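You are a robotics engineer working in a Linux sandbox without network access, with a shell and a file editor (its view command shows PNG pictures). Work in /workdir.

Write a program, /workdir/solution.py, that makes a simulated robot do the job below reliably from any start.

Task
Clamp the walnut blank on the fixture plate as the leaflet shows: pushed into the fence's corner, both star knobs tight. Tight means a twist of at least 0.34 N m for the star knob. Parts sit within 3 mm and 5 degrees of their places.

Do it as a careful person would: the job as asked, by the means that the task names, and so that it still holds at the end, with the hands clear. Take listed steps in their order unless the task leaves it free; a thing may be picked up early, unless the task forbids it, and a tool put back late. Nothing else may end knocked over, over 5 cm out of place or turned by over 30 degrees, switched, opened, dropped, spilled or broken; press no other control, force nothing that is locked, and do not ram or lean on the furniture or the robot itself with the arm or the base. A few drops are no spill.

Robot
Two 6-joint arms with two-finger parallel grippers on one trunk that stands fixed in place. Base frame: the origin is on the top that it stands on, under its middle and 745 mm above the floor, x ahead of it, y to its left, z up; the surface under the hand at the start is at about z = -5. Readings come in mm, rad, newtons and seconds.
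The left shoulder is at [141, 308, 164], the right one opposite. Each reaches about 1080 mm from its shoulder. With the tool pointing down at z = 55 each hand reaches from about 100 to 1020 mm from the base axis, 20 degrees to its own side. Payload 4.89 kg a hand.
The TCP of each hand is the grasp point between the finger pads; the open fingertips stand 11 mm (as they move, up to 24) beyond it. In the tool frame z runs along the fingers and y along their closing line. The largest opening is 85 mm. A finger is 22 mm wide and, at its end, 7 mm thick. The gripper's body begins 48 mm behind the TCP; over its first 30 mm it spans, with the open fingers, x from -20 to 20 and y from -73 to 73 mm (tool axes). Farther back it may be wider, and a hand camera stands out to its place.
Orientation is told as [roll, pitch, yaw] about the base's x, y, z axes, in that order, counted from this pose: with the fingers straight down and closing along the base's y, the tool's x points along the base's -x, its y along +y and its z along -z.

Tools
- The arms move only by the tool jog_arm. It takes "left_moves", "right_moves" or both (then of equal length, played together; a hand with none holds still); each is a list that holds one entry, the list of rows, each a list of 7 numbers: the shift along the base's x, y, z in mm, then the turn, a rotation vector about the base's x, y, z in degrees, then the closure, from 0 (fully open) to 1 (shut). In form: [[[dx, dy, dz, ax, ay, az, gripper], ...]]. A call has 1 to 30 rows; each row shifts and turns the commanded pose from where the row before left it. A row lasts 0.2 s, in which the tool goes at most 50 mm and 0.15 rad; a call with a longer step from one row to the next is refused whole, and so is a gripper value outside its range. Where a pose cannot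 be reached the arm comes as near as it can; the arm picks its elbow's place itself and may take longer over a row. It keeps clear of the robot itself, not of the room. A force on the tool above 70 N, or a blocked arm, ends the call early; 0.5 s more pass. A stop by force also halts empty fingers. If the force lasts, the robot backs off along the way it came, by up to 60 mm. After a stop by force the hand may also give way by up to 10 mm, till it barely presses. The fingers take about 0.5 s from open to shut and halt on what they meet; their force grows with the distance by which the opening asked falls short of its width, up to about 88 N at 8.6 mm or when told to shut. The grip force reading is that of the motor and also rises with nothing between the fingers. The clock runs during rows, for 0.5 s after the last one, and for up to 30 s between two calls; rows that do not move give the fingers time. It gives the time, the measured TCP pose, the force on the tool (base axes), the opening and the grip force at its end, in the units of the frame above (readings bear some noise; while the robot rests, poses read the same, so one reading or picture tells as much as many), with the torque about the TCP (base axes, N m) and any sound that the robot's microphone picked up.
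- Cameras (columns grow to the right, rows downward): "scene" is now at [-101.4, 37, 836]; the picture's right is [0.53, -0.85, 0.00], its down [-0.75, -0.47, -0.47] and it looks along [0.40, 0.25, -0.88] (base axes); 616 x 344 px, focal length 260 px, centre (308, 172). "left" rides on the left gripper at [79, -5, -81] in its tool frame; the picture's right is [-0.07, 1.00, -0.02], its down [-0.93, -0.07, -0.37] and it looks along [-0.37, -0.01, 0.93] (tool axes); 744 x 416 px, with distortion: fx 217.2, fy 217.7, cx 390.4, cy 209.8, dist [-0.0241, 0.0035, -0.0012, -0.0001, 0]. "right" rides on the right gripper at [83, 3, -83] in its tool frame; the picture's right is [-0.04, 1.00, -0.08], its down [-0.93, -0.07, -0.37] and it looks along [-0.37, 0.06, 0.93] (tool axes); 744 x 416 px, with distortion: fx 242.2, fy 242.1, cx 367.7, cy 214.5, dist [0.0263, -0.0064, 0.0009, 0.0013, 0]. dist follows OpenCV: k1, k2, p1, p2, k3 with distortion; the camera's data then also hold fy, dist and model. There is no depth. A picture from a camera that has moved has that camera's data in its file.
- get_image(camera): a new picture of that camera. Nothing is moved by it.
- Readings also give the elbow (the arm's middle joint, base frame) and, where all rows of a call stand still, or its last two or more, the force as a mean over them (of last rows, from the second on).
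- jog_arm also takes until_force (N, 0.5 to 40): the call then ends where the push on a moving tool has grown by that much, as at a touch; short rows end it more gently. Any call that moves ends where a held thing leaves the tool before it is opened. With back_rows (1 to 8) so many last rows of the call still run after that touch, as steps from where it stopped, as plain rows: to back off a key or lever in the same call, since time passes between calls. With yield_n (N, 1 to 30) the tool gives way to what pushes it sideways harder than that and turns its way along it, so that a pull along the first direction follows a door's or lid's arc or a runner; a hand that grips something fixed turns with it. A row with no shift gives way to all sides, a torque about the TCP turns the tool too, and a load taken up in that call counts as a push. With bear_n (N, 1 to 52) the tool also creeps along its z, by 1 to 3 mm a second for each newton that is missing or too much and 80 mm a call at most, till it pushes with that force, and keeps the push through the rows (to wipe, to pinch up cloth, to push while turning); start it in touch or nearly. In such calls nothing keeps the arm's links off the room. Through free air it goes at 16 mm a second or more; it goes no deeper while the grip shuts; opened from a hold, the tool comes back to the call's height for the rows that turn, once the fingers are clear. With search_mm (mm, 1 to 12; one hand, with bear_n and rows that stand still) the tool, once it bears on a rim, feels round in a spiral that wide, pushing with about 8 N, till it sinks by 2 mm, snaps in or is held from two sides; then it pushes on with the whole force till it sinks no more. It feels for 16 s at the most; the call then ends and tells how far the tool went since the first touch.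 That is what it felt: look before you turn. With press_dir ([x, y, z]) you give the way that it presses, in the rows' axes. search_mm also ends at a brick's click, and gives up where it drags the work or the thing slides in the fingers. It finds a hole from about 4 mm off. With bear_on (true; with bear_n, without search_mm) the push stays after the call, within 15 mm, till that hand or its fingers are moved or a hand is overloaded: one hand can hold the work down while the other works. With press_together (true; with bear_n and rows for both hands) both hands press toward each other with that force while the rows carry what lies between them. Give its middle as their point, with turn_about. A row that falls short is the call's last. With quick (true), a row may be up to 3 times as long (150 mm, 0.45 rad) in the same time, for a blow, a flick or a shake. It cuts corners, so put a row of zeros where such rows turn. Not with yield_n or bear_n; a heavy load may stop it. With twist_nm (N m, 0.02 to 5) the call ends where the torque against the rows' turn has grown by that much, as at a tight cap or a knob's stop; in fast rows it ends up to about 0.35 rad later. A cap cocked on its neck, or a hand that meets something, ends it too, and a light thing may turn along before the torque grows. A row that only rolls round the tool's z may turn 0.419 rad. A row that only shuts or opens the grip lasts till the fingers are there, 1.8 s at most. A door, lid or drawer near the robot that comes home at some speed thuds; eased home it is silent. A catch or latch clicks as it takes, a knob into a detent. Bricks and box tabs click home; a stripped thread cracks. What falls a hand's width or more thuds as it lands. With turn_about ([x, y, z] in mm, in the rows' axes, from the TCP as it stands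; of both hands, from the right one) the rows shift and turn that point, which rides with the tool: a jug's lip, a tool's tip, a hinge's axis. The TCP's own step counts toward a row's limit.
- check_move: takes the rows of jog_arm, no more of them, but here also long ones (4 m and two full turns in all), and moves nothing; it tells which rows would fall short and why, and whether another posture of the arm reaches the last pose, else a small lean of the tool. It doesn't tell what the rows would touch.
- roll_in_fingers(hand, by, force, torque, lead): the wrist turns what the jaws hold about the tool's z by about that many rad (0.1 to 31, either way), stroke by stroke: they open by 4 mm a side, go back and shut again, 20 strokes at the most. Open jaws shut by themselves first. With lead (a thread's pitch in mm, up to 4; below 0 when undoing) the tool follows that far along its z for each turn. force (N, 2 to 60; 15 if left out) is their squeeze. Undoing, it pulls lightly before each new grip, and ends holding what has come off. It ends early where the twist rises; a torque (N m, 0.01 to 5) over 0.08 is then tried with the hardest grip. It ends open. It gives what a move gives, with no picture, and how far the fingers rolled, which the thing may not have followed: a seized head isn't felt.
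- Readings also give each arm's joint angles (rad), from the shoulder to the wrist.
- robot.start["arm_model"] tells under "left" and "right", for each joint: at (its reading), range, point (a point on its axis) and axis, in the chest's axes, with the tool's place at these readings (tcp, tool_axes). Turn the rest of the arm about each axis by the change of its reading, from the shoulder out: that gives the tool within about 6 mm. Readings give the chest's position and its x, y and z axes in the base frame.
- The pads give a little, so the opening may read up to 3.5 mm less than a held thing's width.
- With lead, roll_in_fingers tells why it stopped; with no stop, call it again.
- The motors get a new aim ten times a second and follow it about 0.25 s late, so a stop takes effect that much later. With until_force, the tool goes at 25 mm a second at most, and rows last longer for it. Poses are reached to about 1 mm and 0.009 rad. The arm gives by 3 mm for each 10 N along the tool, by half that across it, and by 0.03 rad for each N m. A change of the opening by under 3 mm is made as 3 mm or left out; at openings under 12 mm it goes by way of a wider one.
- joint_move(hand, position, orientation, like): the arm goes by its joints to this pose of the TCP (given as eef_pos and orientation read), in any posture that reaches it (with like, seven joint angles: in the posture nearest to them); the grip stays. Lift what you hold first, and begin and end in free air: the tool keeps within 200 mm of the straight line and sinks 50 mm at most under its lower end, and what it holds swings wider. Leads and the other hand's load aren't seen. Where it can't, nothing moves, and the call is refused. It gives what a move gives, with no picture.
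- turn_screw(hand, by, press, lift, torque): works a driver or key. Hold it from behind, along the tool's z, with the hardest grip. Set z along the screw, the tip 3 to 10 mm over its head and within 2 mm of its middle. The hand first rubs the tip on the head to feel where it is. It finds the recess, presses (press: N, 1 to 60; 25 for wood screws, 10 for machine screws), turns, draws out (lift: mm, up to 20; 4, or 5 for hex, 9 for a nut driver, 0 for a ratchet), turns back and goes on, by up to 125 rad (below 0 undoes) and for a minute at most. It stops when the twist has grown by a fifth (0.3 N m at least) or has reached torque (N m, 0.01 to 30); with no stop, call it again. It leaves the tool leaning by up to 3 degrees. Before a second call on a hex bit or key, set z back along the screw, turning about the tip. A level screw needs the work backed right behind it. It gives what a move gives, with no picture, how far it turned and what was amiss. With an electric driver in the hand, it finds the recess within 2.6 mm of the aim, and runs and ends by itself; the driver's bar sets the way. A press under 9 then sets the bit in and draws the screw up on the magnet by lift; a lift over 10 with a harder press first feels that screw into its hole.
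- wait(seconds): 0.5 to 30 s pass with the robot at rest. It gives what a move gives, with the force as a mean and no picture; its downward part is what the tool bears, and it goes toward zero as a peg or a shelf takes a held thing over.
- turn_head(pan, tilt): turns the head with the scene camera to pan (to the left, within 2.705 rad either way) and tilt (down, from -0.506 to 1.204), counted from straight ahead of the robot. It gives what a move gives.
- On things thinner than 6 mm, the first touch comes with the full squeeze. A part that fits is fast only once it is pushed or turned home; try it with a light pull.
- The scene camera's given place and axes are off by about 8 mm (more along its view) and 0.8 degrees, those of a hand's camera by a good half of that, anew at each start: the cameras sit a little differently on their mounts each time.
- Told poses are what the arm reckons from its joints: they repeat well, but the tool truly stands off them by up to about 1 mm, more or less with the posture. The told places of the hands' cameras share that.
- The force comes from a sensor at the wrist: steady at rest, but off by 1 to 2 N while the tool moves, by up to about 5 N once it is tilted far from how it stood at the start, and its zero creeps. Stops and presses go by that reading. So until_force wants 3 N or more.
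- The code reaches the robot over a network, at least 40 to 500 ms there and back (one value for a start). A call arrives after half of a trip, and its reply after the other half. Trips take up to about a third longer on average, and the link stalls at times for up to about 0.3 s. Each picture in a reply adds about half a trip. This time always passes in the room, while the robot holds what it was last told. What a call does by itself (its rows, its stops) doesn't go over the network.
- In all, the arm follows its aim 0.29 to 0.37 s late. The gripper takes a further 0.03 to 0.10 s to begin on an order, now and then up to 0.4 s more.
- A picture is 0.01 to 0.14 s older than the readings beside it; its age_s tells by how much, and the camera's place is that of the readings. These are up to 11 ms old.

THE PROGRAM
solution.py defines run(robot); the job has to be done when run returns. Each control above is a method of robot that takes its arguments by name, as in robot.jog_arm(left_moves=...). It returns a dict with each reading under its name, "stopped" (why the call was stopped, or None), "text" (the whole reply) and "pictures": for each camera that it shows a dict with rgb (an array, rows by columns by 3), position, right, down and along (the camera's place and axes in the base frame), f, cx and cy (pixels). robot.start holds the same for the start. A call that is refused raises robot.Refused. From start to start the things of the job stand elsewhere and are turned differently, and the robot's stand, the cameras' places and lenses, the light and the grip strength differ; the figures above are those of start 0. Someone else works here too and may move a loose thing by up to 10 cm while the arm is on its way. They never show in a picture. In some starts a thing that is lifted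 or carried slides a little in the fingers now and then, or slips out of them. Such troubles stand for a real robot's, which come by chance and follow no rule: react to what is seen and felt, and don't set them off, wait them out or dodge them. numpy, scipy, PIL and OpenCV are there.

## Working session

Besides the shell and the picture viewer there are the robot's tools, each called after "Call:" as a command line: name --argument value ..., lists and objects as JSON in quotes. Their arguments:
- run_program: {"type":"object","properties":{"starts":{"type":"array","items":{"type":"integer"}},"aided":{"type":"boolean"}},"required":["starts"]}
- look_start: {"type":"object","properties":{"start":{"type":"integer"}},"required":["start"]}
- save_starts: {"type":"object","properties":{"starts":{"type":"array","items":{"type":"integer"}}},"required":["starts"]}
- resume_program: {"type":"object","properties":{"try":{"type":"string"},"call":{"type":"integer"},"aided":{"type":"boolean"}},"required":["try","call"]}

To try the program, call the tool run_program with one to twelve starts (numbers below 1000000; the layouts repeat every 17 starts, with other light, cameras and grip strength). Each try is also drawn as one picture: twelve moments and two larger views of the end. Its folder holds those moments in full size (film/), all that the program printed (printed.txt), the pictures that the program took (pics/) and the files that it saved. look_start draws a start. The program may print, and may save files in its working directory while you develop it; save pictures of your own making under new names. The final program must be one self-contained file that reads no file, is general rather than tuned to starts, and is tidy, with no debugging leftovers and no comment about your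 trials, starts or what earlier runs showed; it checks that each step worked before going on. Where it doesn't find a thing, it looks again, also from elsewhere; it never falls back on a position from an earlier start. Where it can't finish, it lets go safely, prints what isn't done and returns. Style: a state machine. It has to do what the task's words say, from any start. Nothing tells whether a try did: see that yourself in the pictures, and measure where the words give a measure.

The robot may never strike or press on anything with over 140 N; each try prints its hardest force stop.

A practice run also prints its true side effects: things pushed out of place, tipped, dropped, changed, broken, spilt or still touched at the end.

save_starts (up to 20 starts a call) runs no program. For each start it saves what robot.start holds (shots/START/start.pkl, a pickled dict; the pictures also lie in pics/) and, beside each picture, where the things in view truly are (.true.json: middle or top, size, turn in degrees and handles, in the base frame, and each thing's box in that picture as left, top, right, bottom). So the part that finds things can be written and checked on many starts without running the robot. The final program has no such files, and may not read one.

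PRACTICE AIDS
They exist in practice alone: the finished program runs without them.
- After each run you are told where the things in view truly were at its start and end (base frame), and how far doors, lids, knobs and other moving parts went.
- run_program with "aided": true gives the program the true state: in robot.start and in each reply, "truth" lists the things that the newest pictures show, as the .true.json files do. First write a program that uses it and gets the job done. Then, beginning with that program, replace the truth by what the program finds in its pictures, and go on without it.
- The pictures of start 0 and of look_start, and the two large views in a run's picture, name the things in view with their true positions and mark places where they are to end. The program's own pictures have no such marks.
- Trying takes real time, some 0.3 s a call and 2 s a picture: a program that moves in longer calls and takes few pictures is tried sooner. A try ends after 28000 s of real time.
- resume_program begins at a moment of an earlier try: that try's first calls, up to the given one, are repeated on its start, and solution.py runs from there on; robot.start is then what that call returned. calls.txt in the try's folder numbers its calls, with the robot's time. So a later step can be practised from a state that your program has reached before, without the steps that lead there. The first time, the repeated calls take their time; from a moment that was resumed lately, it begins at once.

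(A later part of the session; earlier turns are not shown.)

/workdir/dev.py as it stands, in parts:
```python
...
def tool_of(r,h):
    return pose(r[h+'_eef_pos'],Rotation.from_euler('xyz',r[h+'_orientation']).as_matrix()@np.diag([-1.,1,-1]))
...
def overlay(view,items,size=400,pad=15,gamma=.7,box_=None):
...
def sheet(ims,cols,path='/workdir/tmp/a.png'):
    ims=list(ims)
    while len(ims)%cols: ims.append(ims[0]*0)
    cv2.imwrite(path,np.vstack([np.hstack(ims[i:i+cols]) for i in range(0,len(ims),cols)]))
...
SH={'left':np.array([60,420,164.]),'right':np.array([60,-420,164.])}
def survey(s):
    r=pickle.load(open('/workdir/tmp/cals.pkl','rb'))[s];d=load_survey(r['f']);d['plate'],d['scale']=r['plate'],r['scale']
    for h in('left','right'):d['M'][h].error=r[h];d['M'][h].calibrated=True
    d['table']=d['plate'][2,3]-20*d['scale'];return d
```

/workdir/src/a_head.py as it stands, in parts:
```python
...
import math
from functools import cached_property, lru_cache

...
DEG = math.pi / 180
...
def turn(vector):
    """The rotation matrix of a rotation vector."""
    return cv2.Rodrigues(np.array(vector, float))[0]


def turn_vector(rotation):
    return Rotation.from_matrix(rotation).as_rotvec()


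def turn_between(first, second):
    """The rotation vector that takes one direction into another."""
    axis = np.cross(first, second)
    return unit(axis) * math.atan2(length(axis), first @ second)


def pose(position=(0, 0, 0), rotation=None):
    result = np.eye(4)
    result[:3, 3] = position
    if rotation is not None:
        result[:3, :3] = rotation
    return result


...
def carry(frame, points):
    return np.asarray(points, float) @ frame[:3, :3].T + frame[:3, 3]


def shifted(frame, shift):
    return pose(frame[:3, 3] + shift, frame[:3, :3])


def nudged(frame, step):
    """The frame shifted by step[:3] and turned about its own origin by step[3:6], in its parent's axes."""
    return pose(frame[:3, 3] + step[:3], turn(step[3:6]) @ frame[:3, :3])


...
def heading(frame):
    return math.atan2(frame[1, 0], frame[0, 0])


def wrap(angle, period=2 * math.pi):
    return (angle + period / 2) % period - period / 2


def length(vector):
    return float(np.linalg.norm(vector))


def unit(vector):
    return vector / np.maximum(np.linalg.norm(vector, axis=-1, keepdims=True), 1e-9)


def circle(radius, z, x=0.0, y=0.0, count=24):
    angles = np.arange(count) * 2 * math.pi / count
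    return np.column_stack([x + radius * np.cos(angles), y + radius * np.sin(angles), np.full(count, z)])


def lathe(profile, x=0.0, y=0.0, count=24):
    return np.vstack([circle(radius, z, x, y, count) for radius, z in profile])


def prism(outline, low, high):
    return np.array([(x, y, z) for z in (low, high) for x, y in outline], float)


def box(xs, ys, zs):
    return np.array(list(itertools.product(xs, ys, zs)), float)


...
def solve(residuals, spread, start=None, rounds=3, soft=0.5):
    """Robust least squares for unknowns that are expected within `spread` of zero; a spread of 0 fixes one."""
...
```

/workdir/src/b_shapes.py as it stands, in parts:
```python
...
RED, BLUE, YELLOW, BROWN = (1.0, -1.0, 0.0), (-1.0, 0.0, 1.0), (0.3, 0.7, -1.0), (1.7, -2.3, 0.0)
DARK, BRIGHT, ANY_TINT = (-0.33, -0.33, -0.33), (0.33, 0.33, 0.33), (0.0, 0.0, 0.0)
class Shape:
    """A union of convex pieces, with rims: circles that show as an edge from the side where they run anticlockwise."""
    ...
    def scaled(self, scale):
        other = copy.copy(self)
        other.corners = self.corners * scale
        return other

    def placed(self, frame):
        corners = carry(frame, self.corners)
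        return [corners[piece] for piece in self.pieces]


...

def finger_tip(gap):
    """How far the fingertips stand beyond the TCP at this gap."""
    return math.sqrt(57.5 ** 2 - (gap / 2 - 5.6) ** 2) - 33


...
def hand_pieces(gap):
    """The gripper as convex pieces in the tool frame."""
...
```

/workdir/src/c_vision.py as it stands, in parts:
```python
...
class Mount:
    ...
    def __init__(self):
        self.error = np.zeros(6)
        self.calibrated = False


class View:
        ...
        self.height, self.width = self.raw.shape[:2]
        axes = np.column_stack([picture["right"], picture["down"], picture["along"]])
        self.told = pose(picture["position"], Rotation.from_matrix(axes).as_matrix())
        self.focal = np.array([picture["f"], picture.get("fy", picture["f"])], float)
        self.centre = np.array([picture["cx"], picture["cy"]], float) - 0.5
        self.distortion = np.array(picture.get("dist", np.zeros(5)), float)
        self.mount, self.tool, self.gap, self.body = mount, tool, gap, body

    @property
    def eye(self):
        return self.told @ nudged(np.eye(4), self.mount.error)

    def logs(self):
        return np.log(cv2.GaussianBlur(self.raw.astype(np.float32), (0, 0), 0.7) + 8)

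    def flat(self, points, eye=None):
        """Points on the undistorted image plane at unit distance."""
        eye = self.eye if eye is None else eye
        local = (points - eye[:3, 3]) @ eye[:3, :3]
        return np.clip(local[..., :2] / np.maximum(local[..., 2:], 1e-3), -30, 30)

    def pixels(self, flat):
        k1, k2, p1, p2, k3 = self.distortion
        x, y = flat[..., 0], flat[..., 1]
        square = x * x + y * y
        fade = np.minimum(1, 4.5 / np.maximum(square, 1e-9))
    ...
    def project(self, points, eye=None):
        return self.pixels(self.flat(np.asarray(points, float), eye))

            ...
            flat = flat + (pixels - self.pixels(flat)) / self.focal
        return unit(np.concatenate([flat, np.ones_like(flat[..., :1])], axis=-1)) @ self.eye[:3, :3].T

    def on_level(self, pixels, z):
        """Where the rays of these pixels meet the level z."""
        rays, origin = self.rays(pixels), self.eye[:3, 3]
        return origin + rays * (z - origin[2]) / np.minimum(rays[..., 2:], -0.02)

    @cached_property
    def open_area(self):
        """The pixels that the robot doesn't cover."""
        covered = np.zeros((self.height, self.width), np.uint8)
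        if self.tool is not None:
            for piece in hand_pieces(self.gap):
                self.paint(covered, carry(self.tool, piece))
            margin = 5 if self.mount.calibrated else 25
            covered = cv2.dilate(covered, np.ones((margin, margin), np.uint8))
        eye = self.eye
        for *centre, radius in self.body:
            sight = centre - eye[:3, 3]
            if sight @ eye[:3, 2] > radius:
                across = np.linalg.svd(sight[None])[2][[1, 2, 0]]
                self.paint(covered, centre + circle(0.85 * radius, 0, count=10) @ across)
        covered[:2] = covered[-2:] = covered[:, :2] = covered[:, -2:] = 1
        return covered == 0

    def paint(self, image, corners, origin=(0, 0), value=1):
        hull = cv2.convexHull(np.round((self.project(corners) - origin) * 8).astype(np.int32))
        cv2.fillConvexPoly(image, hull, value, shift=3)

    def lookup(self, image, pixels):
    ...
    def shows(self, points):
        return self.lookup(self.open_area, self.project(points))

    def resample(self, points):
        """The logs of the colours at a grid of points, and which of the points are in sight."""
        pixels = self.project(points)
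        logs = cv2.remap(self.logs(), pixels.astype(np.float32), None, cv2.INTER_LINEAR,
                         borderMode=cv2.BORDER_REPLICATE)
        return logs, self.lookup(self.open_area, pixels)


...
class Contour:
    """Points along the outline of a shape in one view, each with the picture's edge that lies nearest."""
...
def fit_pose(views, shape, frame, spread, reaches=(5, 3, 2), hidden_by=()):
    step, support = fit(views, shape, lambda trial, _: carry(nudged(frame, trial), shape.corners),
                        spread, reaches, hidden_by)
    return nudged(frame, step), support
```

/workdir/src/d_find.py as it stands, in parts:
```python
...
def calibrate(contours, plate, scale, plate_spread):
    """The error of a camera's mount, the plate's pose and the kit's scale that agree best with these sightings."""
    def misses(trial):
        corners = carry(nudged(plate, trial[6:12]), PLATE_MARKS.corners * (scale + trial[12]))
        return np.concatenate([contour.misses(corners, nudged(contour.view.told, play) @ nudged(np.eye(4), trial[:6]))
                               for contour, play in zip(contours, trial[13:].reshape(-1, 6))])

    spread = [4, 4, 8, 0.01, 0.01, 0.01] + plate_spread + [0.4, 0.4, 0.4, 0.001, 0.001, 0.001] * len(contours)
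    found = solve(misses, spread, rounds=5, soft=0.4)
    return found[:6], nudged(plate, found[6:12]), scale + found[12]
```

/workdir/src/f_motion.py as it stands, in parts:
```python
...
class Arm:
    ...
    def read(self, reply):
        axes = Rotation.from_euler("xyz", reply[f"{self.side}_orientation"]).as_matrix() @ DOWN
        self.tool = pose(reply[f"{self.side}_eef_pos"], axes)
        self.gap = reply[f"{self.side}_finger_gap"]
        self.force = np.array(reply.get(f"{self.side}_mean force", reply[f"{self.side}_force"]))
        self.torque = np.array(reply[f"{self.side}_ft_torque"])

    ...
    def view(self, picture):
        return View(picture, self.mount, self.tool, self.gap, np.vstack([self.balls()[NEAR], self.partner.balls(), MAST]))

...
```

```bash
cd /workdir && cat > tmp/t.py <<'E'
from dev import *
Ls=[pickle.load(open(f,'rb')) for f in sorted(glob.glob('runs/014*/tap.pkl')) if '15/' not in f]
for g in(0,.15,.3,.45,.6,.8,1):
  E=[]
  for L in Ls:
    aim={h:tool_of(L[0][2],h) for h in SH}
    for i,(n,k,o) in enumerate(L):
        if n!='jog_arm':continue
        h=[a for a in k if 'moves' in a][0][:-6]
        for r in k[h+'_moves'][0]: aim[h]=nudged(aim[h],np.r_[r[:3],np.array(r[3:6])*DEG])
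        t=tool_of(o,h);e=np.r_[t[:3,3]-aim[h][:3,3],turn_vector(t[:3,:3]@aim[h][:3,:3].T)]
        if o['stopped']:aim[h]=t;continue
        E.append(e);aim[h]=nudged(aim[h],g*e)
  E=np.array(E);print(g,np.sqrt((E**2).mean(0))/[1,1,1,DEG,DEG,DEG],np.abs(E).max(0)[:3])
E
./py tmp/t.py
```

```text
0 [0.39 0.38 1.08 0.14 0.16 0.14] [1.2  1.13 3.41]
0.15 [0.32 0.33 0.72 0.14 0.16 0.13] [0.8  1.03 2.7 ]
0.3 [0.32 0.32 0.62 0.15 0.17 0.13] [1.01 1.12 2.15]
0.45 [0.33 0.32 0.58 0.15 0.18 0.14] [1.17 1.2  1.72]
0.6 [0.34 0.34 0.56 0.16 0.18 0.14] [1.28 1.27 1.42]
0.8 [0.36 0.36 0.57 0.17 0.2  0.15] [1.34 1.36 1.44]
1 [0.39 0.39 0.59 0.18 0.21 0.17] [1.36 1.45 1.6 ]
```

```bash
cd /workdir && python3 - <<'E'
s=open('/workdir/src/b_shapes.py').read()
s=s.replace('''def finger_tip(gap):''','''def bore(radius, height, x=0.0, y=0.0):
    """The two rims of a hole through a flat part."""
    return [(circle(radius, height, x, y), ANY_TINT), (circle(radius, 0, x, y)[::-1], ANY_TINT)]


LOBES = circle(18.1, 0, count=5)[:, :2]
SHAPES = {
    "pin": Shape([lathe([(4.55, 0), (5.84, 1.3), (5.84, 40.9), (4.55, 42.2)])], YELLOW),
    "fence": Shape([box((-13.9, 176), (-13.9, 13.9), (0, 12)), box((-13.9, 13.9), (-57.7, 0), (0, 12))], YELLOW,
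                   bore(6.2, 12) + bore(6.2, 12, 160)),
    "blank": Shape([box((-85, 85), (-28, 28), (0, 18))], BROWN),
    "post": Shape([lathe([(5.4, 0), (5.4, 14)]), lathe([(10.8, 13.6), (10.8, 31.3)]), lathe([(3.9, 31), (3.9, 44.6)])],
                  BLUE),
    "arm": Shape([prism([(-42, -12), (26.2, -12), (41.8, -6.8), (41.8, 6.8), (26.2, 12), (-42, 12)], 0, 10)], RED,
                 bore(4.5, 10, 10) + bore(4.5, 10, -30)),
    "washer": Shape([lathe([(12, 0), (12, 5)])], ANY_TINT, bore(4.45, 5)),
    "knob": Shape([lathe([(9.1, 0), (9.1, 25.2)]), lathe([(19.5, 13), (19.5, 24.1)])]
                  + [lathe([(8.8, 13), (8.8, 24.1)], x, y, 12) for x, y in LOBES], DARK)}

# The ways that a part can rest, as a turn in degrees, each with the yaws to try against the long way of its patch.
EITHER_WAY = (-8, 0, 8, 172, 180, 188)
RESTS = {"pin": {(0, 0, 0): [0], (0, 90, 0): [0]},
         "fence": {(0, 0, 0): EITHER_WAY, (180, 0, 0): EITHER_WAY},
         "blank": {(0, 0, 0): (-4, 0, 4), (90, 0, 0): (-8, 0, 8)},
         "post": {(0, 0, 0): [0], (0, 90, 0): (0, 180)},
         "arm": {(0, 0, 0): (0, 180), (90, 0, 0): (0, 180)},
         "washer": {(0, 0, 0): [0]},
         "knob": {(0, 0, 0): range(0, 72, 18), (0, -41, 0): range(0, 360, 45), (180, 0, 0): range(0, 72, 18)}}


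def finger_tip(gap):''')
s=s.replace('''    def placed(self''','''    @property
    def middle(self):
        return (self.corners.min(axis=0) + self.corners.max(axis=0)) / 2

    def resting(self, rotation, spot):
        """The pose in which the shape, turned so, has its middle above the spot and rests at the spot's height."""
        x, y, _ = rotation @ self.middle
        return pose(np.subtract(spot, (x, y, (self.corners @ rotation[2]).min())), rotation)

    def placed(self''')
open('/workdir/src/b_shapes.py','w').write(s)
E
cat > src/d_parts.py <<'E'
# ---------------------------------------------------------------- finding loose parts

ON_ITS_SUPPORT = [8, 8, 0, 0, 0, 0.2]


def patches(view, tint):
    """The pixels of each region that stands out from its surroundings in this tint."""
    image = view.logs() @ np.float32(tint)
    levels = np.arange(np.percentile(image[view.open_area], 25), image.max(), 0.07)[::-1]
    cores = []
    for level in levels:
        count, labels, stats, _ = cv2.connectedComponentsWithStats(((image > level) & view.open_area).astype(np.uint8))
        known = {labels[pixel]: (area, told) for pixel, area, told in sorted(cores, key=lambda core: core[1])}
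        cores = []
        for label in 1 + np.flatnonzero((stats[1:, 4] >= 16) & (stats[1:, 4] < 40000)):
            left, top, width, height, area = stats[label]
            pixels = np.argwhere(labels[top:top + height, left:left + width] == label) + (top, left)
            before, told = known.get(label, (0, 0))
            steady = area - before < 0.25 * area + 2 * math.sqrt(area)
            if steady and area > 1.4 * told:
                told = area
                yield pixels[:, ::-1]
            cores.append((tuple(pixels[0]), area, told))


def overlap(view, shape, frame, pixels):
    """Slide a pose along its level onto a patch. Returns the share of overlap with the patch, and the pose."""
    margin = np.ptp(pixels, axis=0).max() // 2 + 6
    low = np.maximum(pixels.min(axis=0) - margin, 0)
    high = pixels.max(axis=0) + margin
    in_sight = view.open_area[low[1]:high[1], low[0]:high[0]]
    for settled in (False, True):
        cover = np.zeros(in_sight.shape, np.uint8)
        view.paint(cover, shape, frame, low)
        moments = cv2.moments(cover & in_sight, True)
        if not 0.45 < moments["m00"] / len(pixels) < 2.2:
            return 0.0, frame
        if settled:
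            shared = int(cover[pixels[:, 1] - low[1], pixels[:, 0] - low[0]].sum())
            return shared / (moments["m00"] + len(pixels) - shared), frame
        centres = [low + np.array([moments["m10"], moments["m01"]]) / moments["m00"], pixels.mean(axis=0)]
        frame = shifted(frame, np.diff(view.on_level(np.array(centres), carry(frame, shape.middle)[2]), axis=0)[0])


def guesses(view, kind, shape, height_at):
    """Rough poses of parts of this kind in a view, best first, each with its overlap."""
    found = []
    size = np.sort(np.ptp(shape.corners, axis=0))
    for pixels in patches(view, shape.tint):
        centre = pixels.mean(axis=0)
        spot = view.on_level(centre, height_at(view.on_level(centre, 15)) + size[0] / 2)
        sight = spot - view.eye[:3, 3]
        area = len(pixels) * (unit(sight) @ view.eye[:3, 2]) ** 3 * (length(sight) / view.focal[0]) ** 2
        if unit(sight)[2] > -0.45 or not 0.6 * size[0] * size[1] < area < 1.8 * size[1] * size[2]:
            continue
        spot[2] = height_at(spot)
        (xx, xy), (_, yy) = np.cov(view.on_level(pixels[::1 + len(pixels) // 200], spot[2])[:, :2].T)
        long_way = math.atan2(2 * xy, xx - yy) / 2
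        for rest, yaws in RESTS[kind].items():
            frames = [shape.resting(turn(Z * (long_way + yaw * DEG)) @ turn(np.multiply(rest, DEG)), spot) for yaw in yaws]
            if overlap(view, shape, frames[0], pixels)[0] > 0.3:
                found.append(max((overlap(view, shape, frame, pixels) for frame in frames), key=itemgetter(0)))
    return sorted((guess for guess in found if guess[0] > 0.55), key=itemgetter(0), reverse=True)


E
python3 - <<'E'
s=open('/workdir/src/c_vision.py').read()
s=s.replace('''    def paint(self, image, corners, origin=(0, 0), value=1):
        hull = cv2.convexHull(np.round((self.project(corners) - origin) * 8).astype(np.int32))
        cv2.fillConvexPoly(image, hull, value, shift=3)
''','''    def paint(self, image, shape, frame, origin=(0, 0)):
        corners = np.round((self.project(carry(frame, shape.corners)) - origin) * 8).astype(np.int32)
        for piece in shape.pieces:
            cv2.fillConvexPoly(image, cv2.convexHull(corners[piece]), 1, shift=3)
''')
s=s.replace('''            for piece in hand_pieces(self.gap):
                self.paint(covered, carry(self.tool, piece))
''','''            self.paint(covered, Shape(hand_pieces(self.gap)), self.tool)
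''')
s=s.replace('''                across = np.linalg.svd(sight[None])[2][[1, 2, 0]]
                self.paint(covered, centre + circle(0.85 * radius, 0, count=10) @ across)
''','''                self.paint(covered, Shape([circle(0.85 * radius, 0, count=10)]), pose(centre, turn(turn_between(Z, sight))))
''')
s=s.replace('''    def logs(self):
''','''    @cached_property
    def logs(self):
''').replace("self.logs()","self.logs")
s=s.replace('''        return self.told @ nudged(np.eye(4), self.mount.error)''','''        return self.told @ self.mount.error''').replace("self.error = np.zeros(6)","self.error = np.eye(4)")
open('/workdir/src/c_vision.py','w').write(s)
s=open('/workdir/src/d_find.py').read()
s=s.replace("return found[:6], nudged","return nudged(np.eye(4), found[:6]), nudged")
open('/workdir/src/d_find.py','w').write(s)
E
sed -i 's/view.logs()/view.logs/' src/d_parts.py; sed -i 's/^from functools import cached_property, lru_cache/&\nfrom operator import itemgetter/' src/a_head.py
sed -i "s/d\['M'\]\[h\].error=r\[h\]/d['M'][h].error=nudged(np.eye(4),r[h])/" dev.py
cat > tmp/det.py <<'E'
from dev import *
kinds=sys.argv[1].split(',');starts=list(map(int,sys.argv[2:])) or range(17)
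for s in starts:
    d=survey(s);V=[v for v in d['V'] if v.hand!='scene' and v.tag!='start']
    for k in kinds:
        t0=time.time();sh=SHAPES[k].scaled(d['scale'])
        G=sorted((g for v in V for g in guesses(v,k,sh,lambda p:d['table'])),key=itemgetter(0),reverse=True);t1=time.time()
        C=[]
        for o,f in G:
            for c in C:
                if length(carry(f,sh.middle)-carry(c[0],sh.middle))<12 and abs(f[2,2]-c[0][2,2])<.1: c[1].append(o);break
            else:C.append([f,[o]])
        C.sort(key=lambda c:-sum(o-.5 for o in c[1]));out=[]
        T=[t['centre'] for t in d['T'] if t['name'].endswith(k)]
        for f,os in C[:8]:
            W=[v for v in V if v.shows(carry(f,sh.middle))];W.sort(key=lambda v:length(v.eye[:3,3]-f[:3,3]))
            if not W:continue
            g,sup=fit_pose(W[:5],sh,f,ON_ITS_SUPPORT,(4,3,2))
            e=min([length(carry(g,sh.middle)-t) for t in T]+[99])
            if sup>.45 or e<3:out.append('%s%.2f/%d/%.2f%s'%('*' if e<5 else '',sup,len(os),os[0],'' if g[2,2]>.99 else 'T%d'%round(math.acos(g[2,2])/DEG)))
        print(s,k,len(T),len(C),'%.1f %.1f'%(t1-t0,time.time()-t1),*out)
E
(./py tmp/det.py pin,post,arm > tmp/o1.txt &  ./py tmp/det.py fence,blank,knob > tmp/o2.txt; wait); cat tmp/o1.txt tmp/o2.txt | sort -s -k2,2
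```

```text
0 arm 2 59 1.1 0.3 *0.89/31/0.95 *0.92/25/0.92
1 arm 2 50 0.9 0.2 *0.96/20/0.98 *0.97/17/0.96
2 arm 2 47 1.0 0.2 *0.84/32/0.97 *0.94/23/0.95
3 arm 2 32 0.9 0.2 *0.75/24/0.90 *0.88/16/0.94 0.59/11/0.92T90 0.52/1/0.78T90
4 arm 2 37 0.9 0.2 *0.80/30/0.92 *0.96/19/0.97
5 arm 2 40 0.9 0.2 *0.94/18/0.96 *0.88/19/0.96 0.47/15/0.89T90
6 arm 2 45 1.2 0.2 *0.79/30/0.92 *0.80/19/0.92
7 arm 2 53 1.5 0.2 *0.80/39/0.94 *0.93/20/0.91 0.51/2/0.81T90
8 arm 2 54 1.4 0.2 *0.86/21/0.90 *0.97/22/0.97 0.50/17/0.87T90
9 arm 2 48 1.0 0.2 *0.74/20/0.94 *0.74/18/0.95 0.48/5/0.88T90
10 arm 2 36 1.2 0.2 *0.83/35/0.94 *0.89/26/0.96 0.78/2/0.88T90 0.59/2/0.73T90
11 arm 2 51 1.1 0.2 *0.81/31/0.96 *0.91/16/0.95
12 arm 2 51 1.2 0.3 *0.85/23/0.95 *0.85/16/0.94 0.47/17/0.88T90
13 arm 2 71 1.3 0.3 *0.77/33/0.95 *0.96/18/0.98
14 arm 2 48 1.2 0.2 *0.87/29/0.97 *0.86/22/0.97 0.86/2/0.86T90
15 arm 2 35 0.8 0.2 *0.66/20/0.95 *0.92/13/0.97 0.58/13/0.96T90
16 arm 2 68 1.0 0.2 *0.89/19/0.96 *0.97/21/0.93 0.68/3/0.89T90 0.52/2/0.82
0 blank 1 89 2.9 0.3 *0.94/10/0.94 0.68/4/0.84
1 blank 1 84 2.9 0.3 *0.94/10/0.94 0.67/4/0.83
2 blank 1 86 3.3 0.3 *0.85/7/0.94
3 blank 1 68 2.3 0.2 *0.95/4/0.93
4 blank 1 90 3.2 0.2 *0.87/4/0.95
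5 blank 1 87 2.3 0.2 *0.89/7/0.97
6 blank 1 110 3.3 0.3 *0.75/11/0.93
7 blank 1 106 3.5 0.3 0.47/3/0.93T90 0.56/1/0.86T90
8 blank 1 123 3.5 0.4 *0.86/5/0.93
9 blank 1 86 2.7 0.3 *0.84/4/0.94 0.54/4/0.85
10 blank 1 130 3.1 0.3 *0.86/5/0.88
11 blank 1 104 3.2 0.3 *0.83/2/0.92
12 blank 1 111 3.0 0.3 *0.92/14/0.94 0.58/4/0.77
13 blank 1 117 3.6 0.3 *0.60/2/0.85
14 blank 1 125 3.2 0.3 *0.91/11/0.91 0.64/6/0.84 0.57/2/0.86
15 blank 1 63 2.0 0.2 *0.33/4/0.86
16 blank 1 91 3.1 0.2 *0.93/9/0.89 0.64/3/0.80
0 fence 1 18 1.5 0.3 *0.94/15/0.95 0.46/2/0.74T180 0.57/1/0.75
1 fence 1 19 1.3 0.3 *0.90/10/0.87 0.49/1/0.78
2 fence 1 24 1.7 0.3 *0.94/18/0.94 0.52/8/0.71T180
3 fence 1 7 1.2 0.3 *0.89/12/0.95 0.50/3/0.74 0.50/2/0.65T180
4 fence 1 31 1.7 0.4 *0.96/16/0.95 0.57/7/0.81T180 0.83/9/0.90T180 0.66/6/0.83
5 fence 1 12 0.9 0.3 *0.92/3/0.91 0.60/2/0.60T180
6 fence 1 27 1.7 0.3 *0.85/16/0.95
7 fence 1 33 1.6 0.4 *0.88/14/0.93 0.59/6/0.86 0.52/6/0.85T180 0.51/4/0.82T180 0.53/4/0.70T180 0.53/2/0.80
8 fence 1 27 1.8 0.3 *0.95/19/0.94 0.52/4/0.76 0.49/2/0.74T180
9 fence 1 28 1.2 0.3 *0.70/8/0.95 0.52/3/0.63T180
10 fence 1 21 1.5 0.3 *0.89/13/0.95 0.54/8/0.66T180 0.54/2/0.74T180 0.52/2/0.61
11 fence 1 21 1.5 0.4 *0.78/22/0.88 0.53/5/0.73T180 0.50/3/0.76 0.47/2/0.78T180
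12 fence 1 11 1.3 0.3 *0.86/12/0.94 0.55/4/0.85 0.55/3/0.85T180 0.68/6/0.67T180
13 fence 1 17 1.3 0.3 *0.78/15/0.97
14 fence 1 17 1.3 0.3 *0.79/19/0.95 0.65/2/0.93T180 0.46/2/0.84
15 fence 1 18 1.1 0.3 *0.70/21/0.91
16 fence 1 10 1.0 0.3 *0.96/12/0.92
0 knob 2 169 5.6 1.0 *0.76/20/0.84 0.45/11/0.80T180 *0.28/10/0.90
1 knob 2 112 4.4 0.5 *0.80/13/0.86
2 knob 2 154 5.7 0.7 *0.83/18/0.89
3 knob 2 120 4.0 0.5 *0.69/15/0.89 0.50/9/0.83T180 *0.76/7/0.85 *0.48/7/0.88T180
4 knob 2 154 5.7 0.9 *0.40/12/0.86
5 knob 2 142 4.1 0.7 *0.59/20/0.88
6 knob 2 161 5.6 0.9 *0.73/16/0.93 *0.53/14/0.88
7 knob 2 169 5.8 0.9 *0.73/11/0.82 0.46/7/0.83T180
8 knob 2 161 6.1 0.9 *0.75/21/0.89
9 knob 2 143 4.5 0.7 *0.62/16/0.82
10 knob 2 166 5.5 0.8 *0.81/10/0.86
11 knob 2 154 5.8 0.8 *0.74/21/0.87 *0.77/15/0.88 *0.48/13/0.88T180 0.47/11/0.83T180
12 knob 2 146 5.5 0.8 *0.50/30/0.89 0.45/15/0.86T180 *0.46/18/0.88
13 knob 2 163 6.5 1.0 *0.78/16/0.87
14 knob 2 150 5.3 0.8 *0.77/14/0.86
15 knob 2 105 4.0 0.6 *0.62/14/0.82 *0.80/9/0.85
16 knob 2 166 5.9 0.9 *0.64/34/0.90 *0.81/22/0.83
0 pin 2 60 1.6 0.2 *0.99/26/0.93 *0.98/17/0.88 0.54/7/0.82T90
1 pin 2 58 1.4 0.2 *0.96/20/0.97 *0.87/18/0.92
2 pin 2 65 1.6 0.2 *0.98/21/0.96 *0.99/16/0.91
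3 pin 2 54 1.3 0.2 *0.97/17/0.91 *0.75/12/0.87
4 pin 2 56 1.6 0.2 *0.99/14/0.92 *0.95/10/0.96 0.54/4/0.92 0.56/3/0.85T90
5 pin 2 51 1.1 0.2 *0.86/19/0.97 *0.98/14/0.91
6 pin 2 57 1.7 0.2 *0.88/35/0.95 *0.90/22/0.95
7 pin 2 72 1.7 0.2 *0.94/29/0.94 *0.94/16/0.93
8 pin 2 73 1.9 0.2 *0.99/20/0.97 *0.98/21/0.91 0.58/14/0.94T90
9 pin 2 49 1.4 0.2 *0.95/20/0.93 *0.66/9/0.79
10 pin 2 57 1.6 0.2 *0.80/28/0.88 *0.86/11/0.91
11 pin 2 60 1.6 0.2 *0.96/21/0.93 0.59/20/0.90T90 *0.91/11/0.90
12 pin 2 57 1.7 0.2 *0.82/29/0.95 *0.75/22/0.87
13 pin 2 64 1.8 0.2 *0.71/20/0.91 *0.84/20/0.88
14 pin 2 52 1.4 0.2 *0.82/34/0.97 *0.85/29/0.93
15 pin 2 36 1.1 0.1 *0.88/20/0.88
16 pin 2 40 1.2 0.2 *0.99/23/0.95 *0.92/16/0.94
0 post 2 36 0.9 0.2 *0.83/33/0.94 *0.88/10/0.87
1 post 2 32 0.8 0.2 *0.88/16/0.94 *0.71/13/0.94
2 post 2 47 1.1 0.2 *0.86/33/0.93 *0.89/34/0.95
3 post 2 42 0.7 0.2 *0.79/18/0.92 *0.76/11/0.96
4 post 2 36 0.8 0.2 *0.80/30/0.96 *0.85/18/0.92
5 post 2 27 0.6 0.2 *0.86/19/0.93 *0.86/11/0.90
6 post 2 45 1.2 0.2 *0.69/32/0.93 *0.71/22/0.86
7 post 2 43 1.0 0.2 *0.76/26/0.91 *0.90/13/0.93
8 post 2 49 1.1 0.2 *0.81/37/0.95 *0.91/13/0.94
9 post 2 36 0.7 0.2 *0.65/14/0.94 *0.71/10/0.93
10 post 2 45 1.0 0.2 *0.81/24/0.96 *0.85/21/0.94
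11 post 2 60 1.1 0.2 *0.87/33/0.93 *0.84/14/0.90
12 post 2 42 1.1 0.2 *0.67/26/0.95 *0.86/22/0.91
13 post 2 51 1.3 0.2 *0.73/39/0.96 *0.76/23/0.93
14 post 2 28 0.8 0.2 *0.79/33/0.95 *0.85/10/0.95
15 post 2 28 0.7 0.2 *0.78/25/0.91T90 *0.85/16/0.95
16 post 2 46 1.1 0.2 *0.85/31/0.95 *0.90/28/0.93
```

```bash
cd /workdir && cat > tmp/show.py <<'E'
from dev import *
k=sys.argv[1];ims=[];N=3
for s in map(int,sys.argv[2:]):
    d=survey(s);V=[v for v in d['V'] if v.hand!='scene' and v.tag!='start'];sh=SHAPES[k].scaled(d['scale'])
    for t in d['T']:
        if not t['name'].endswith(k):continue
        f=sh.resting(turn(Z*t['yaw']*DEG),[*t['centre'][:2],d['table']])
        W=[v for v in V if v.shows(carry(f,sh.middle))];W.sort(key=lambda v:length(v.eye[:3,3]-f[:3,3]))
        g,sup=max((fit_pose(W[:5],sh,f@pose(rotation=turn(Z*a*DEG)),ON_ITS_SUPPORT,(4,3,2,2)) for a in ((0,18,36,54) if k=='knob' else (0,))),key=itemgetter(1))
        print(s,round(sup,2),(carry(g,sh.middle)-t['centre']).round(1),round(wrap(heading(g)/DEG-t['yaw'],72)),end=' | ')
        for v in (W*N)[:N]:
            im=overlay(v,[(sh,carry(g,sh.corners))],200,8);cv2.putText(im,'%d %.2f'%(s,sup),(2,12),0,.45,(0,255,255));ims.append(im)
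sheet(ims,9)
E
./py tmp/show.py knob 0 1 2 4 5 6 9 10 12
```

```text
0 0.76 [-0.2 -2.7  0.2] -1 | 0 0.49 [-0.6 -0.3  0.2] 0 | 1 0.78 [ 2.6 -0.6 -0.3] 0 | 1 0.82 [ 1.9  0.2 -0.3] 0 | 2 0.82 [-0.9  0.2 -0.4] 1 | 2 0.56 [-0.5  0.3 -0.4] 0 | 4 0.63 [-1.3  0.4  0.2] 0 | 4 0.54 [-0.9  0.1  0.2] 1 | 5 0.6 [0.  0.8 0.1] 0 | 5 0.67 [0.5 0.6 0.1] -1 | 6 0.53 [-0.3 -0.4  0.2] 0 | 6 0.73 [ 0.4 -0.4  0.2] 0 | 9 0.56 [ 0.7  1.6 -1. ] -1 | 9 0.61 [-0.6  0.7 -1. ] 1 | 10 0.81 [-0.3 -2.1 -0.3] -1 | 10 0.65 [-0.   0.5 -0.3] 0 | 12 0.52 [ 0.2 -1.8 -0.5] 0 | 12 0.59 [-0.3 -1.2 -0.5] 0 | 
```

View /workdir/tmp/a.png

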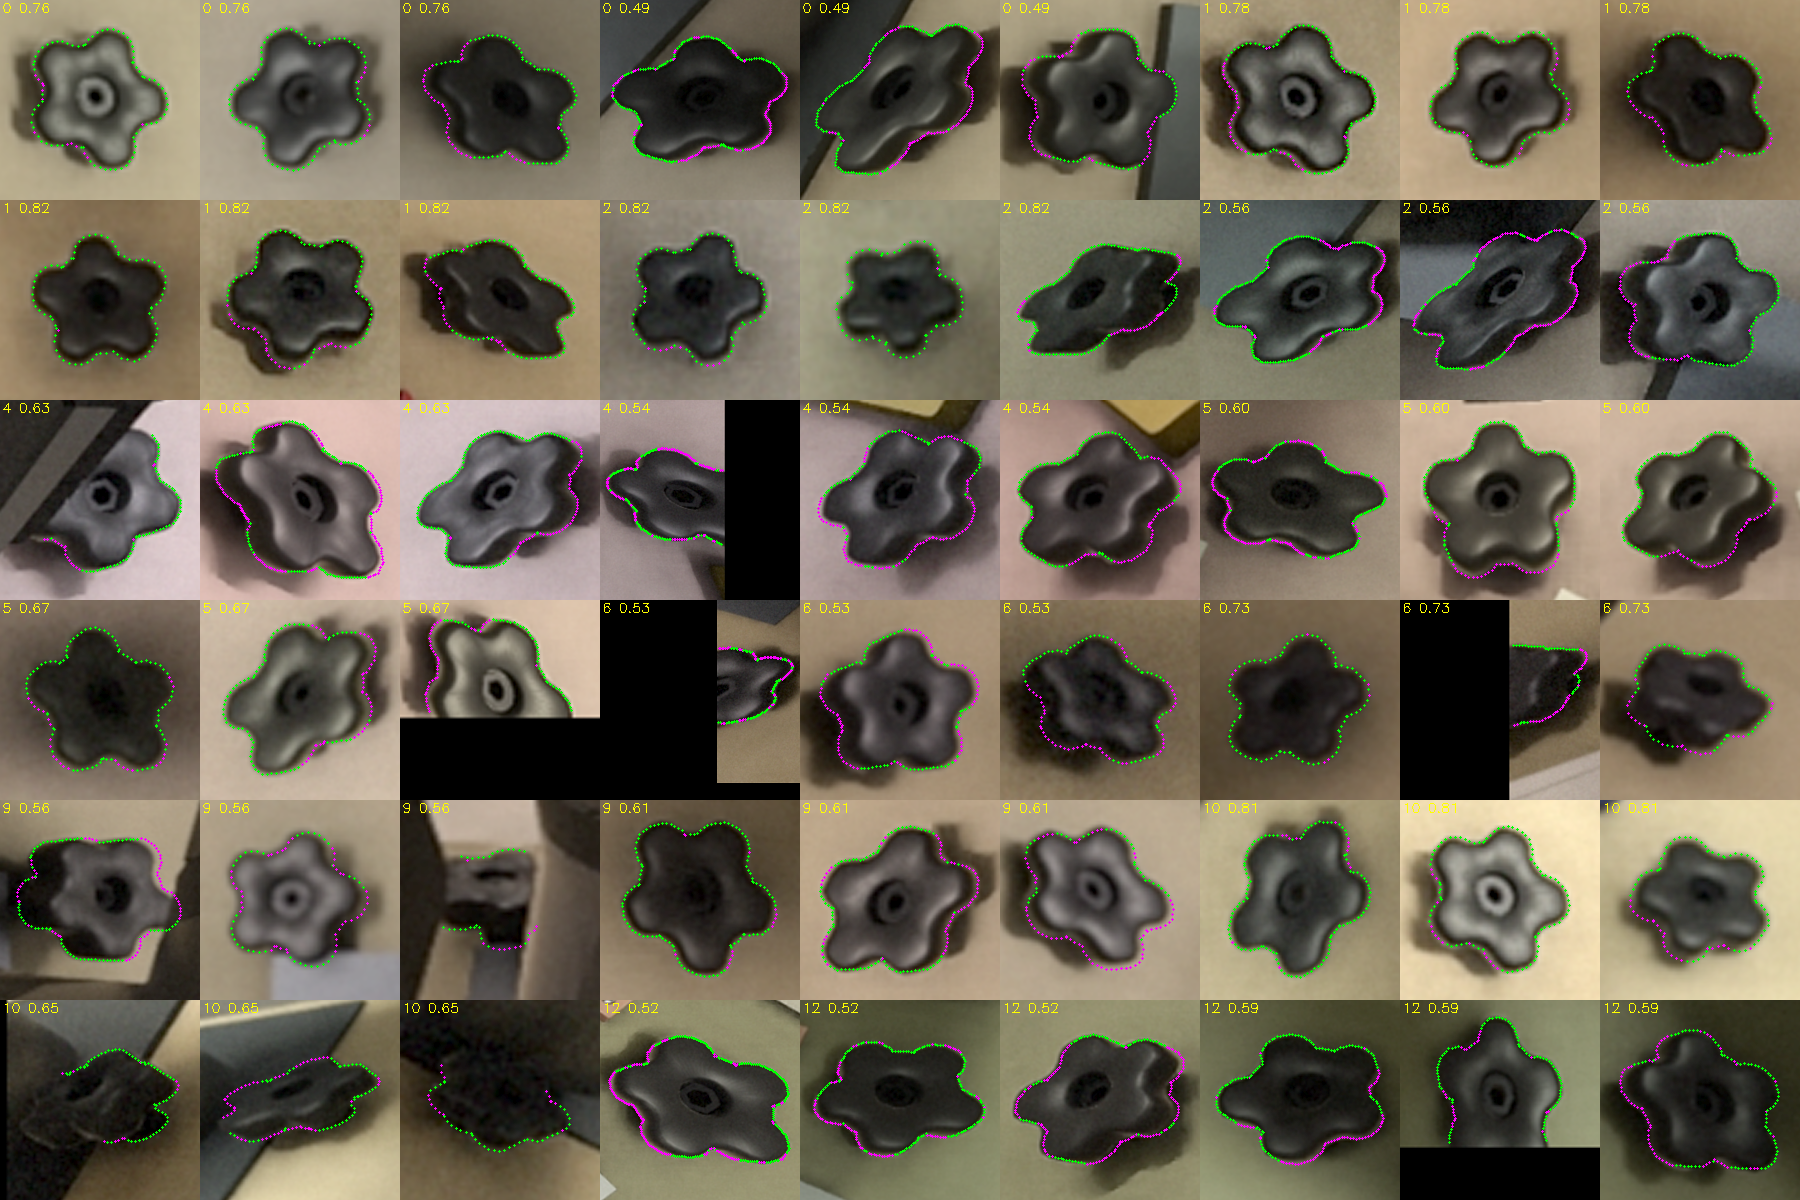

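```bash
cd /workdir && cat > tmp/ref.py <<'E'
from dev import *
def knob(x):
    R,r,d,z0,z1,b0,b1,hub,cr,cz=np.array([18.1,8.8,19.5,13,24.1,1.5,1.5,9.1,7,24])+x
    pr=lambda r:[(r-b0,z0),(r,z0+2),(r,z1-2),(r-b1,z1)]
    return Shape([lathe([(hub,0),(hub,24)]),lathe(pr(d))]+[lathe(pr(r),a,b,12) for a,b,_ in circle(R,0,count=5)],DARK,[(circle(cr,cz),DARK)]),(R,r,d,z0,z1,b0,b1,hub,cr,cz)
def post(x):
    a,b,c,z1,z2,z3,e=P=np.array([5.4,10.8,3.9,13.6,31.3,44.6,.5])+x[:7]
    return Shape([lathe([(a-1,0),(a,1),(a,15)]),lathe([(b-e,z1),(b,z1+1),(b,z2-1),(b-e,z2)]),lathe([(c,30),(c,z3-1),(c-1,z3)])],BLUE),P
def blank(x):
    a,b,c,e=P=np.array([85,28,18,.3])+x[:4]
    return Shape([np.vstack([box((-a,a),(-b,b),(0,c-1)),box((-a+e,a-e),(-b+e,b-e),(c,))])],BROWN),P
def arm(x):
    a,w,n,b,nw,t,h1,h2,r=P=np.array([-42,12,26.2,41.8,6.8,10,10,-30,4.5])+x[:9]*[1,1,1,1,1,1,0,1,1]
    return Shape([prism([(a,-w),(n,-w),(b,-nw),(b,nw),(n,w),(a,w)],0,t)],RED,bore(r,t,h1)+bore(r,t,h2)),P
def fence(x):
    a,b,w,c,t,r=P=np.array([13.9,176,13.9,57.7,12,6.2])+x[:6]
    return Shape([box((-a,b),(-w,w),(0,t)),box((-a,a),(-c,0),(0,t))],YELLOW,bore(r,t)+bore(r,t,160)),P
def pin(x):
    r,h,c=P=np.array([5.84,42.2,1.3])+x[:3]
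    return Shape([lathe([(r-c,0),(r,c),(r,h-c),(r-c,h)])],YELLOW),P
F=dict(knob=knob,post=post,blank=blank,arm=arm,fence=fence,pin=pin)
I={k:[] for k in sys.argv[1].split(',')}
for s in range(17):
    d=survey(s);V=[v for v in d['V'] if v.hand=='left' and v.tag!='start']
    for k in I:
      sh=SHAPES[k].scaled(d['scale'])
      for t in d['T']:
        if not t['name'].endswith(k) or t['tilt']:continue
        W=[v for v in V if v.shows(np.array(t['centre']))];W.sort(key=lambda v:length(v.eye[:3,3]-t['centre']));W=W[:5]
        if len(W)<4:continue
        g,sup=max((fit_pose(W,sh,sh.resting(turn(Z*(t['yaw']+a)*DEG),[*t['centre'][:2],d['table']]),ON_ITS_SUPPORT,(4,3,2,2)) for a in (0,90,180,270)),key=itemgetter(1))
        if sup>.5:I[k].append([W,g,d['scale']])
for k,J in I.items():
    x=np.zeros(10)
    for it in range(5):
        sh=F[k](x)[0];sups=[];C=[]
        for j in J:
            j[1],sup=fit_pose(j[0],sh.scaled(j[2]),j[1],ON_ITS_SUPPORT,(2,));sups.append(sup)
            C+=[(Contour(v,sh,carry(j[1],sh.corners*j[2]),2.5),j) for v in j[0]]
        def res(x):
            c=F[k](x)[0].corners;return np.concatenate([a.misses(carry(j[1],c*j[2])) for a,j in C])
        x=solve(res,[.5]*10,x,rounds=1,soft=.6)
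        if it in(0,4):print(k,len(J),np.percentile(sups,[0,10,50]),np.array(F[k](x)[1]))
E
(./py tmp/ref.py knob,pin,blank > tmp/o1.txt &  ./py tmp/ref.py fence,arm,post > tmp/o2.txt; wait); cat tmp/o1.txt tmp/o2.txt; ./py tmp/show.py blank 6 7 13 15 10 11; cp tmp/a.png tmp/b.png;  ./py tmp/show.py pin 15 9 3; ./py -c "
import cv2,numpy as np
cv2.imwrite('tmp/a.png',np.vstack([cv2.imread('tmp/b.png'),cv2.imread('tmp/a.png')]))"
```

```text
knob 27 [0.58 0.65 0.78] [17.87  9.06 19.95 13.58 24.5   1.01  1.44  9.21  7.69 24.5 ]
knob 27 [0.73 0.78 0.86] [17.83  9.1  19.99 14.09 24.73  1.01  1.35  8.92  7.81 24.81]
pin 33 [0.53 0.76 0.96] [ 5.75 42.09  1.17]
pin 33 [0.56 0.76 0.95] [ 5.75 42.01  1.12]
blank 17 [0.61 0.74 0.89] [84.97 27.94 17.65  0.08]
blank 17 [0.63 0.74 0.89] [84.81 27.79 17.25 -0.42]
fence 17 [0.69 0.77 0.91] [ 13.96 175.89  13.91  57.68  11.91   6.03]
fence 17 [0.7  0.76 0.91] [ 13.99 175.9   13.92  57.71  11.85   6.02]
arm 34 [0.61 0.73 0.89] [-41.64  11.8   26.41  41.52   6.62   9.92  10.   -30.05   4.34]
arm 34 [0.69 0.76 0.91] [-41.6   11.78  26.46  41.57   6.61   9.8   10.   -29.99   4.33]
post 30 [0.66 0.78 0.9 ] [ 5.53 10.72  3.79 13.4  31.33 43.98  0.33]
post 30 [0.69 0.81 0.92] [ 5.61 10.71  3.8  13.39 31.02 43.79  0.22]
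6 0.72 [ 0.4 -1.2 -0.2] 0 | 7 0.72 [ 0.2  0.3 -0.4] 0 | 13 0.65 [ 0.5  0.6 -0.4] 0 | 15 0.59 [ 1.6 -0.8 -0.4] 0 | 10 0.86 [ 0.3 -0.5 -0.8] 0 | 11 0.83 [-0.4  0.9  0.4] 0 | 15 0.88 [-1.5 -2.  -0.7] 0 | 15 0.63 [-0.5  0.4 -0.7] -1 | 9 0.67 [ 0.2  0.9 -0.9] -1 | 9 0.95 [ 0.4  1.5 -0.9] 2 | 3 0.98 [ 0.5  0.6 -0.2] -5 | 3 0.74 [ 0.3 -0.  -0.2] 12 | 
```

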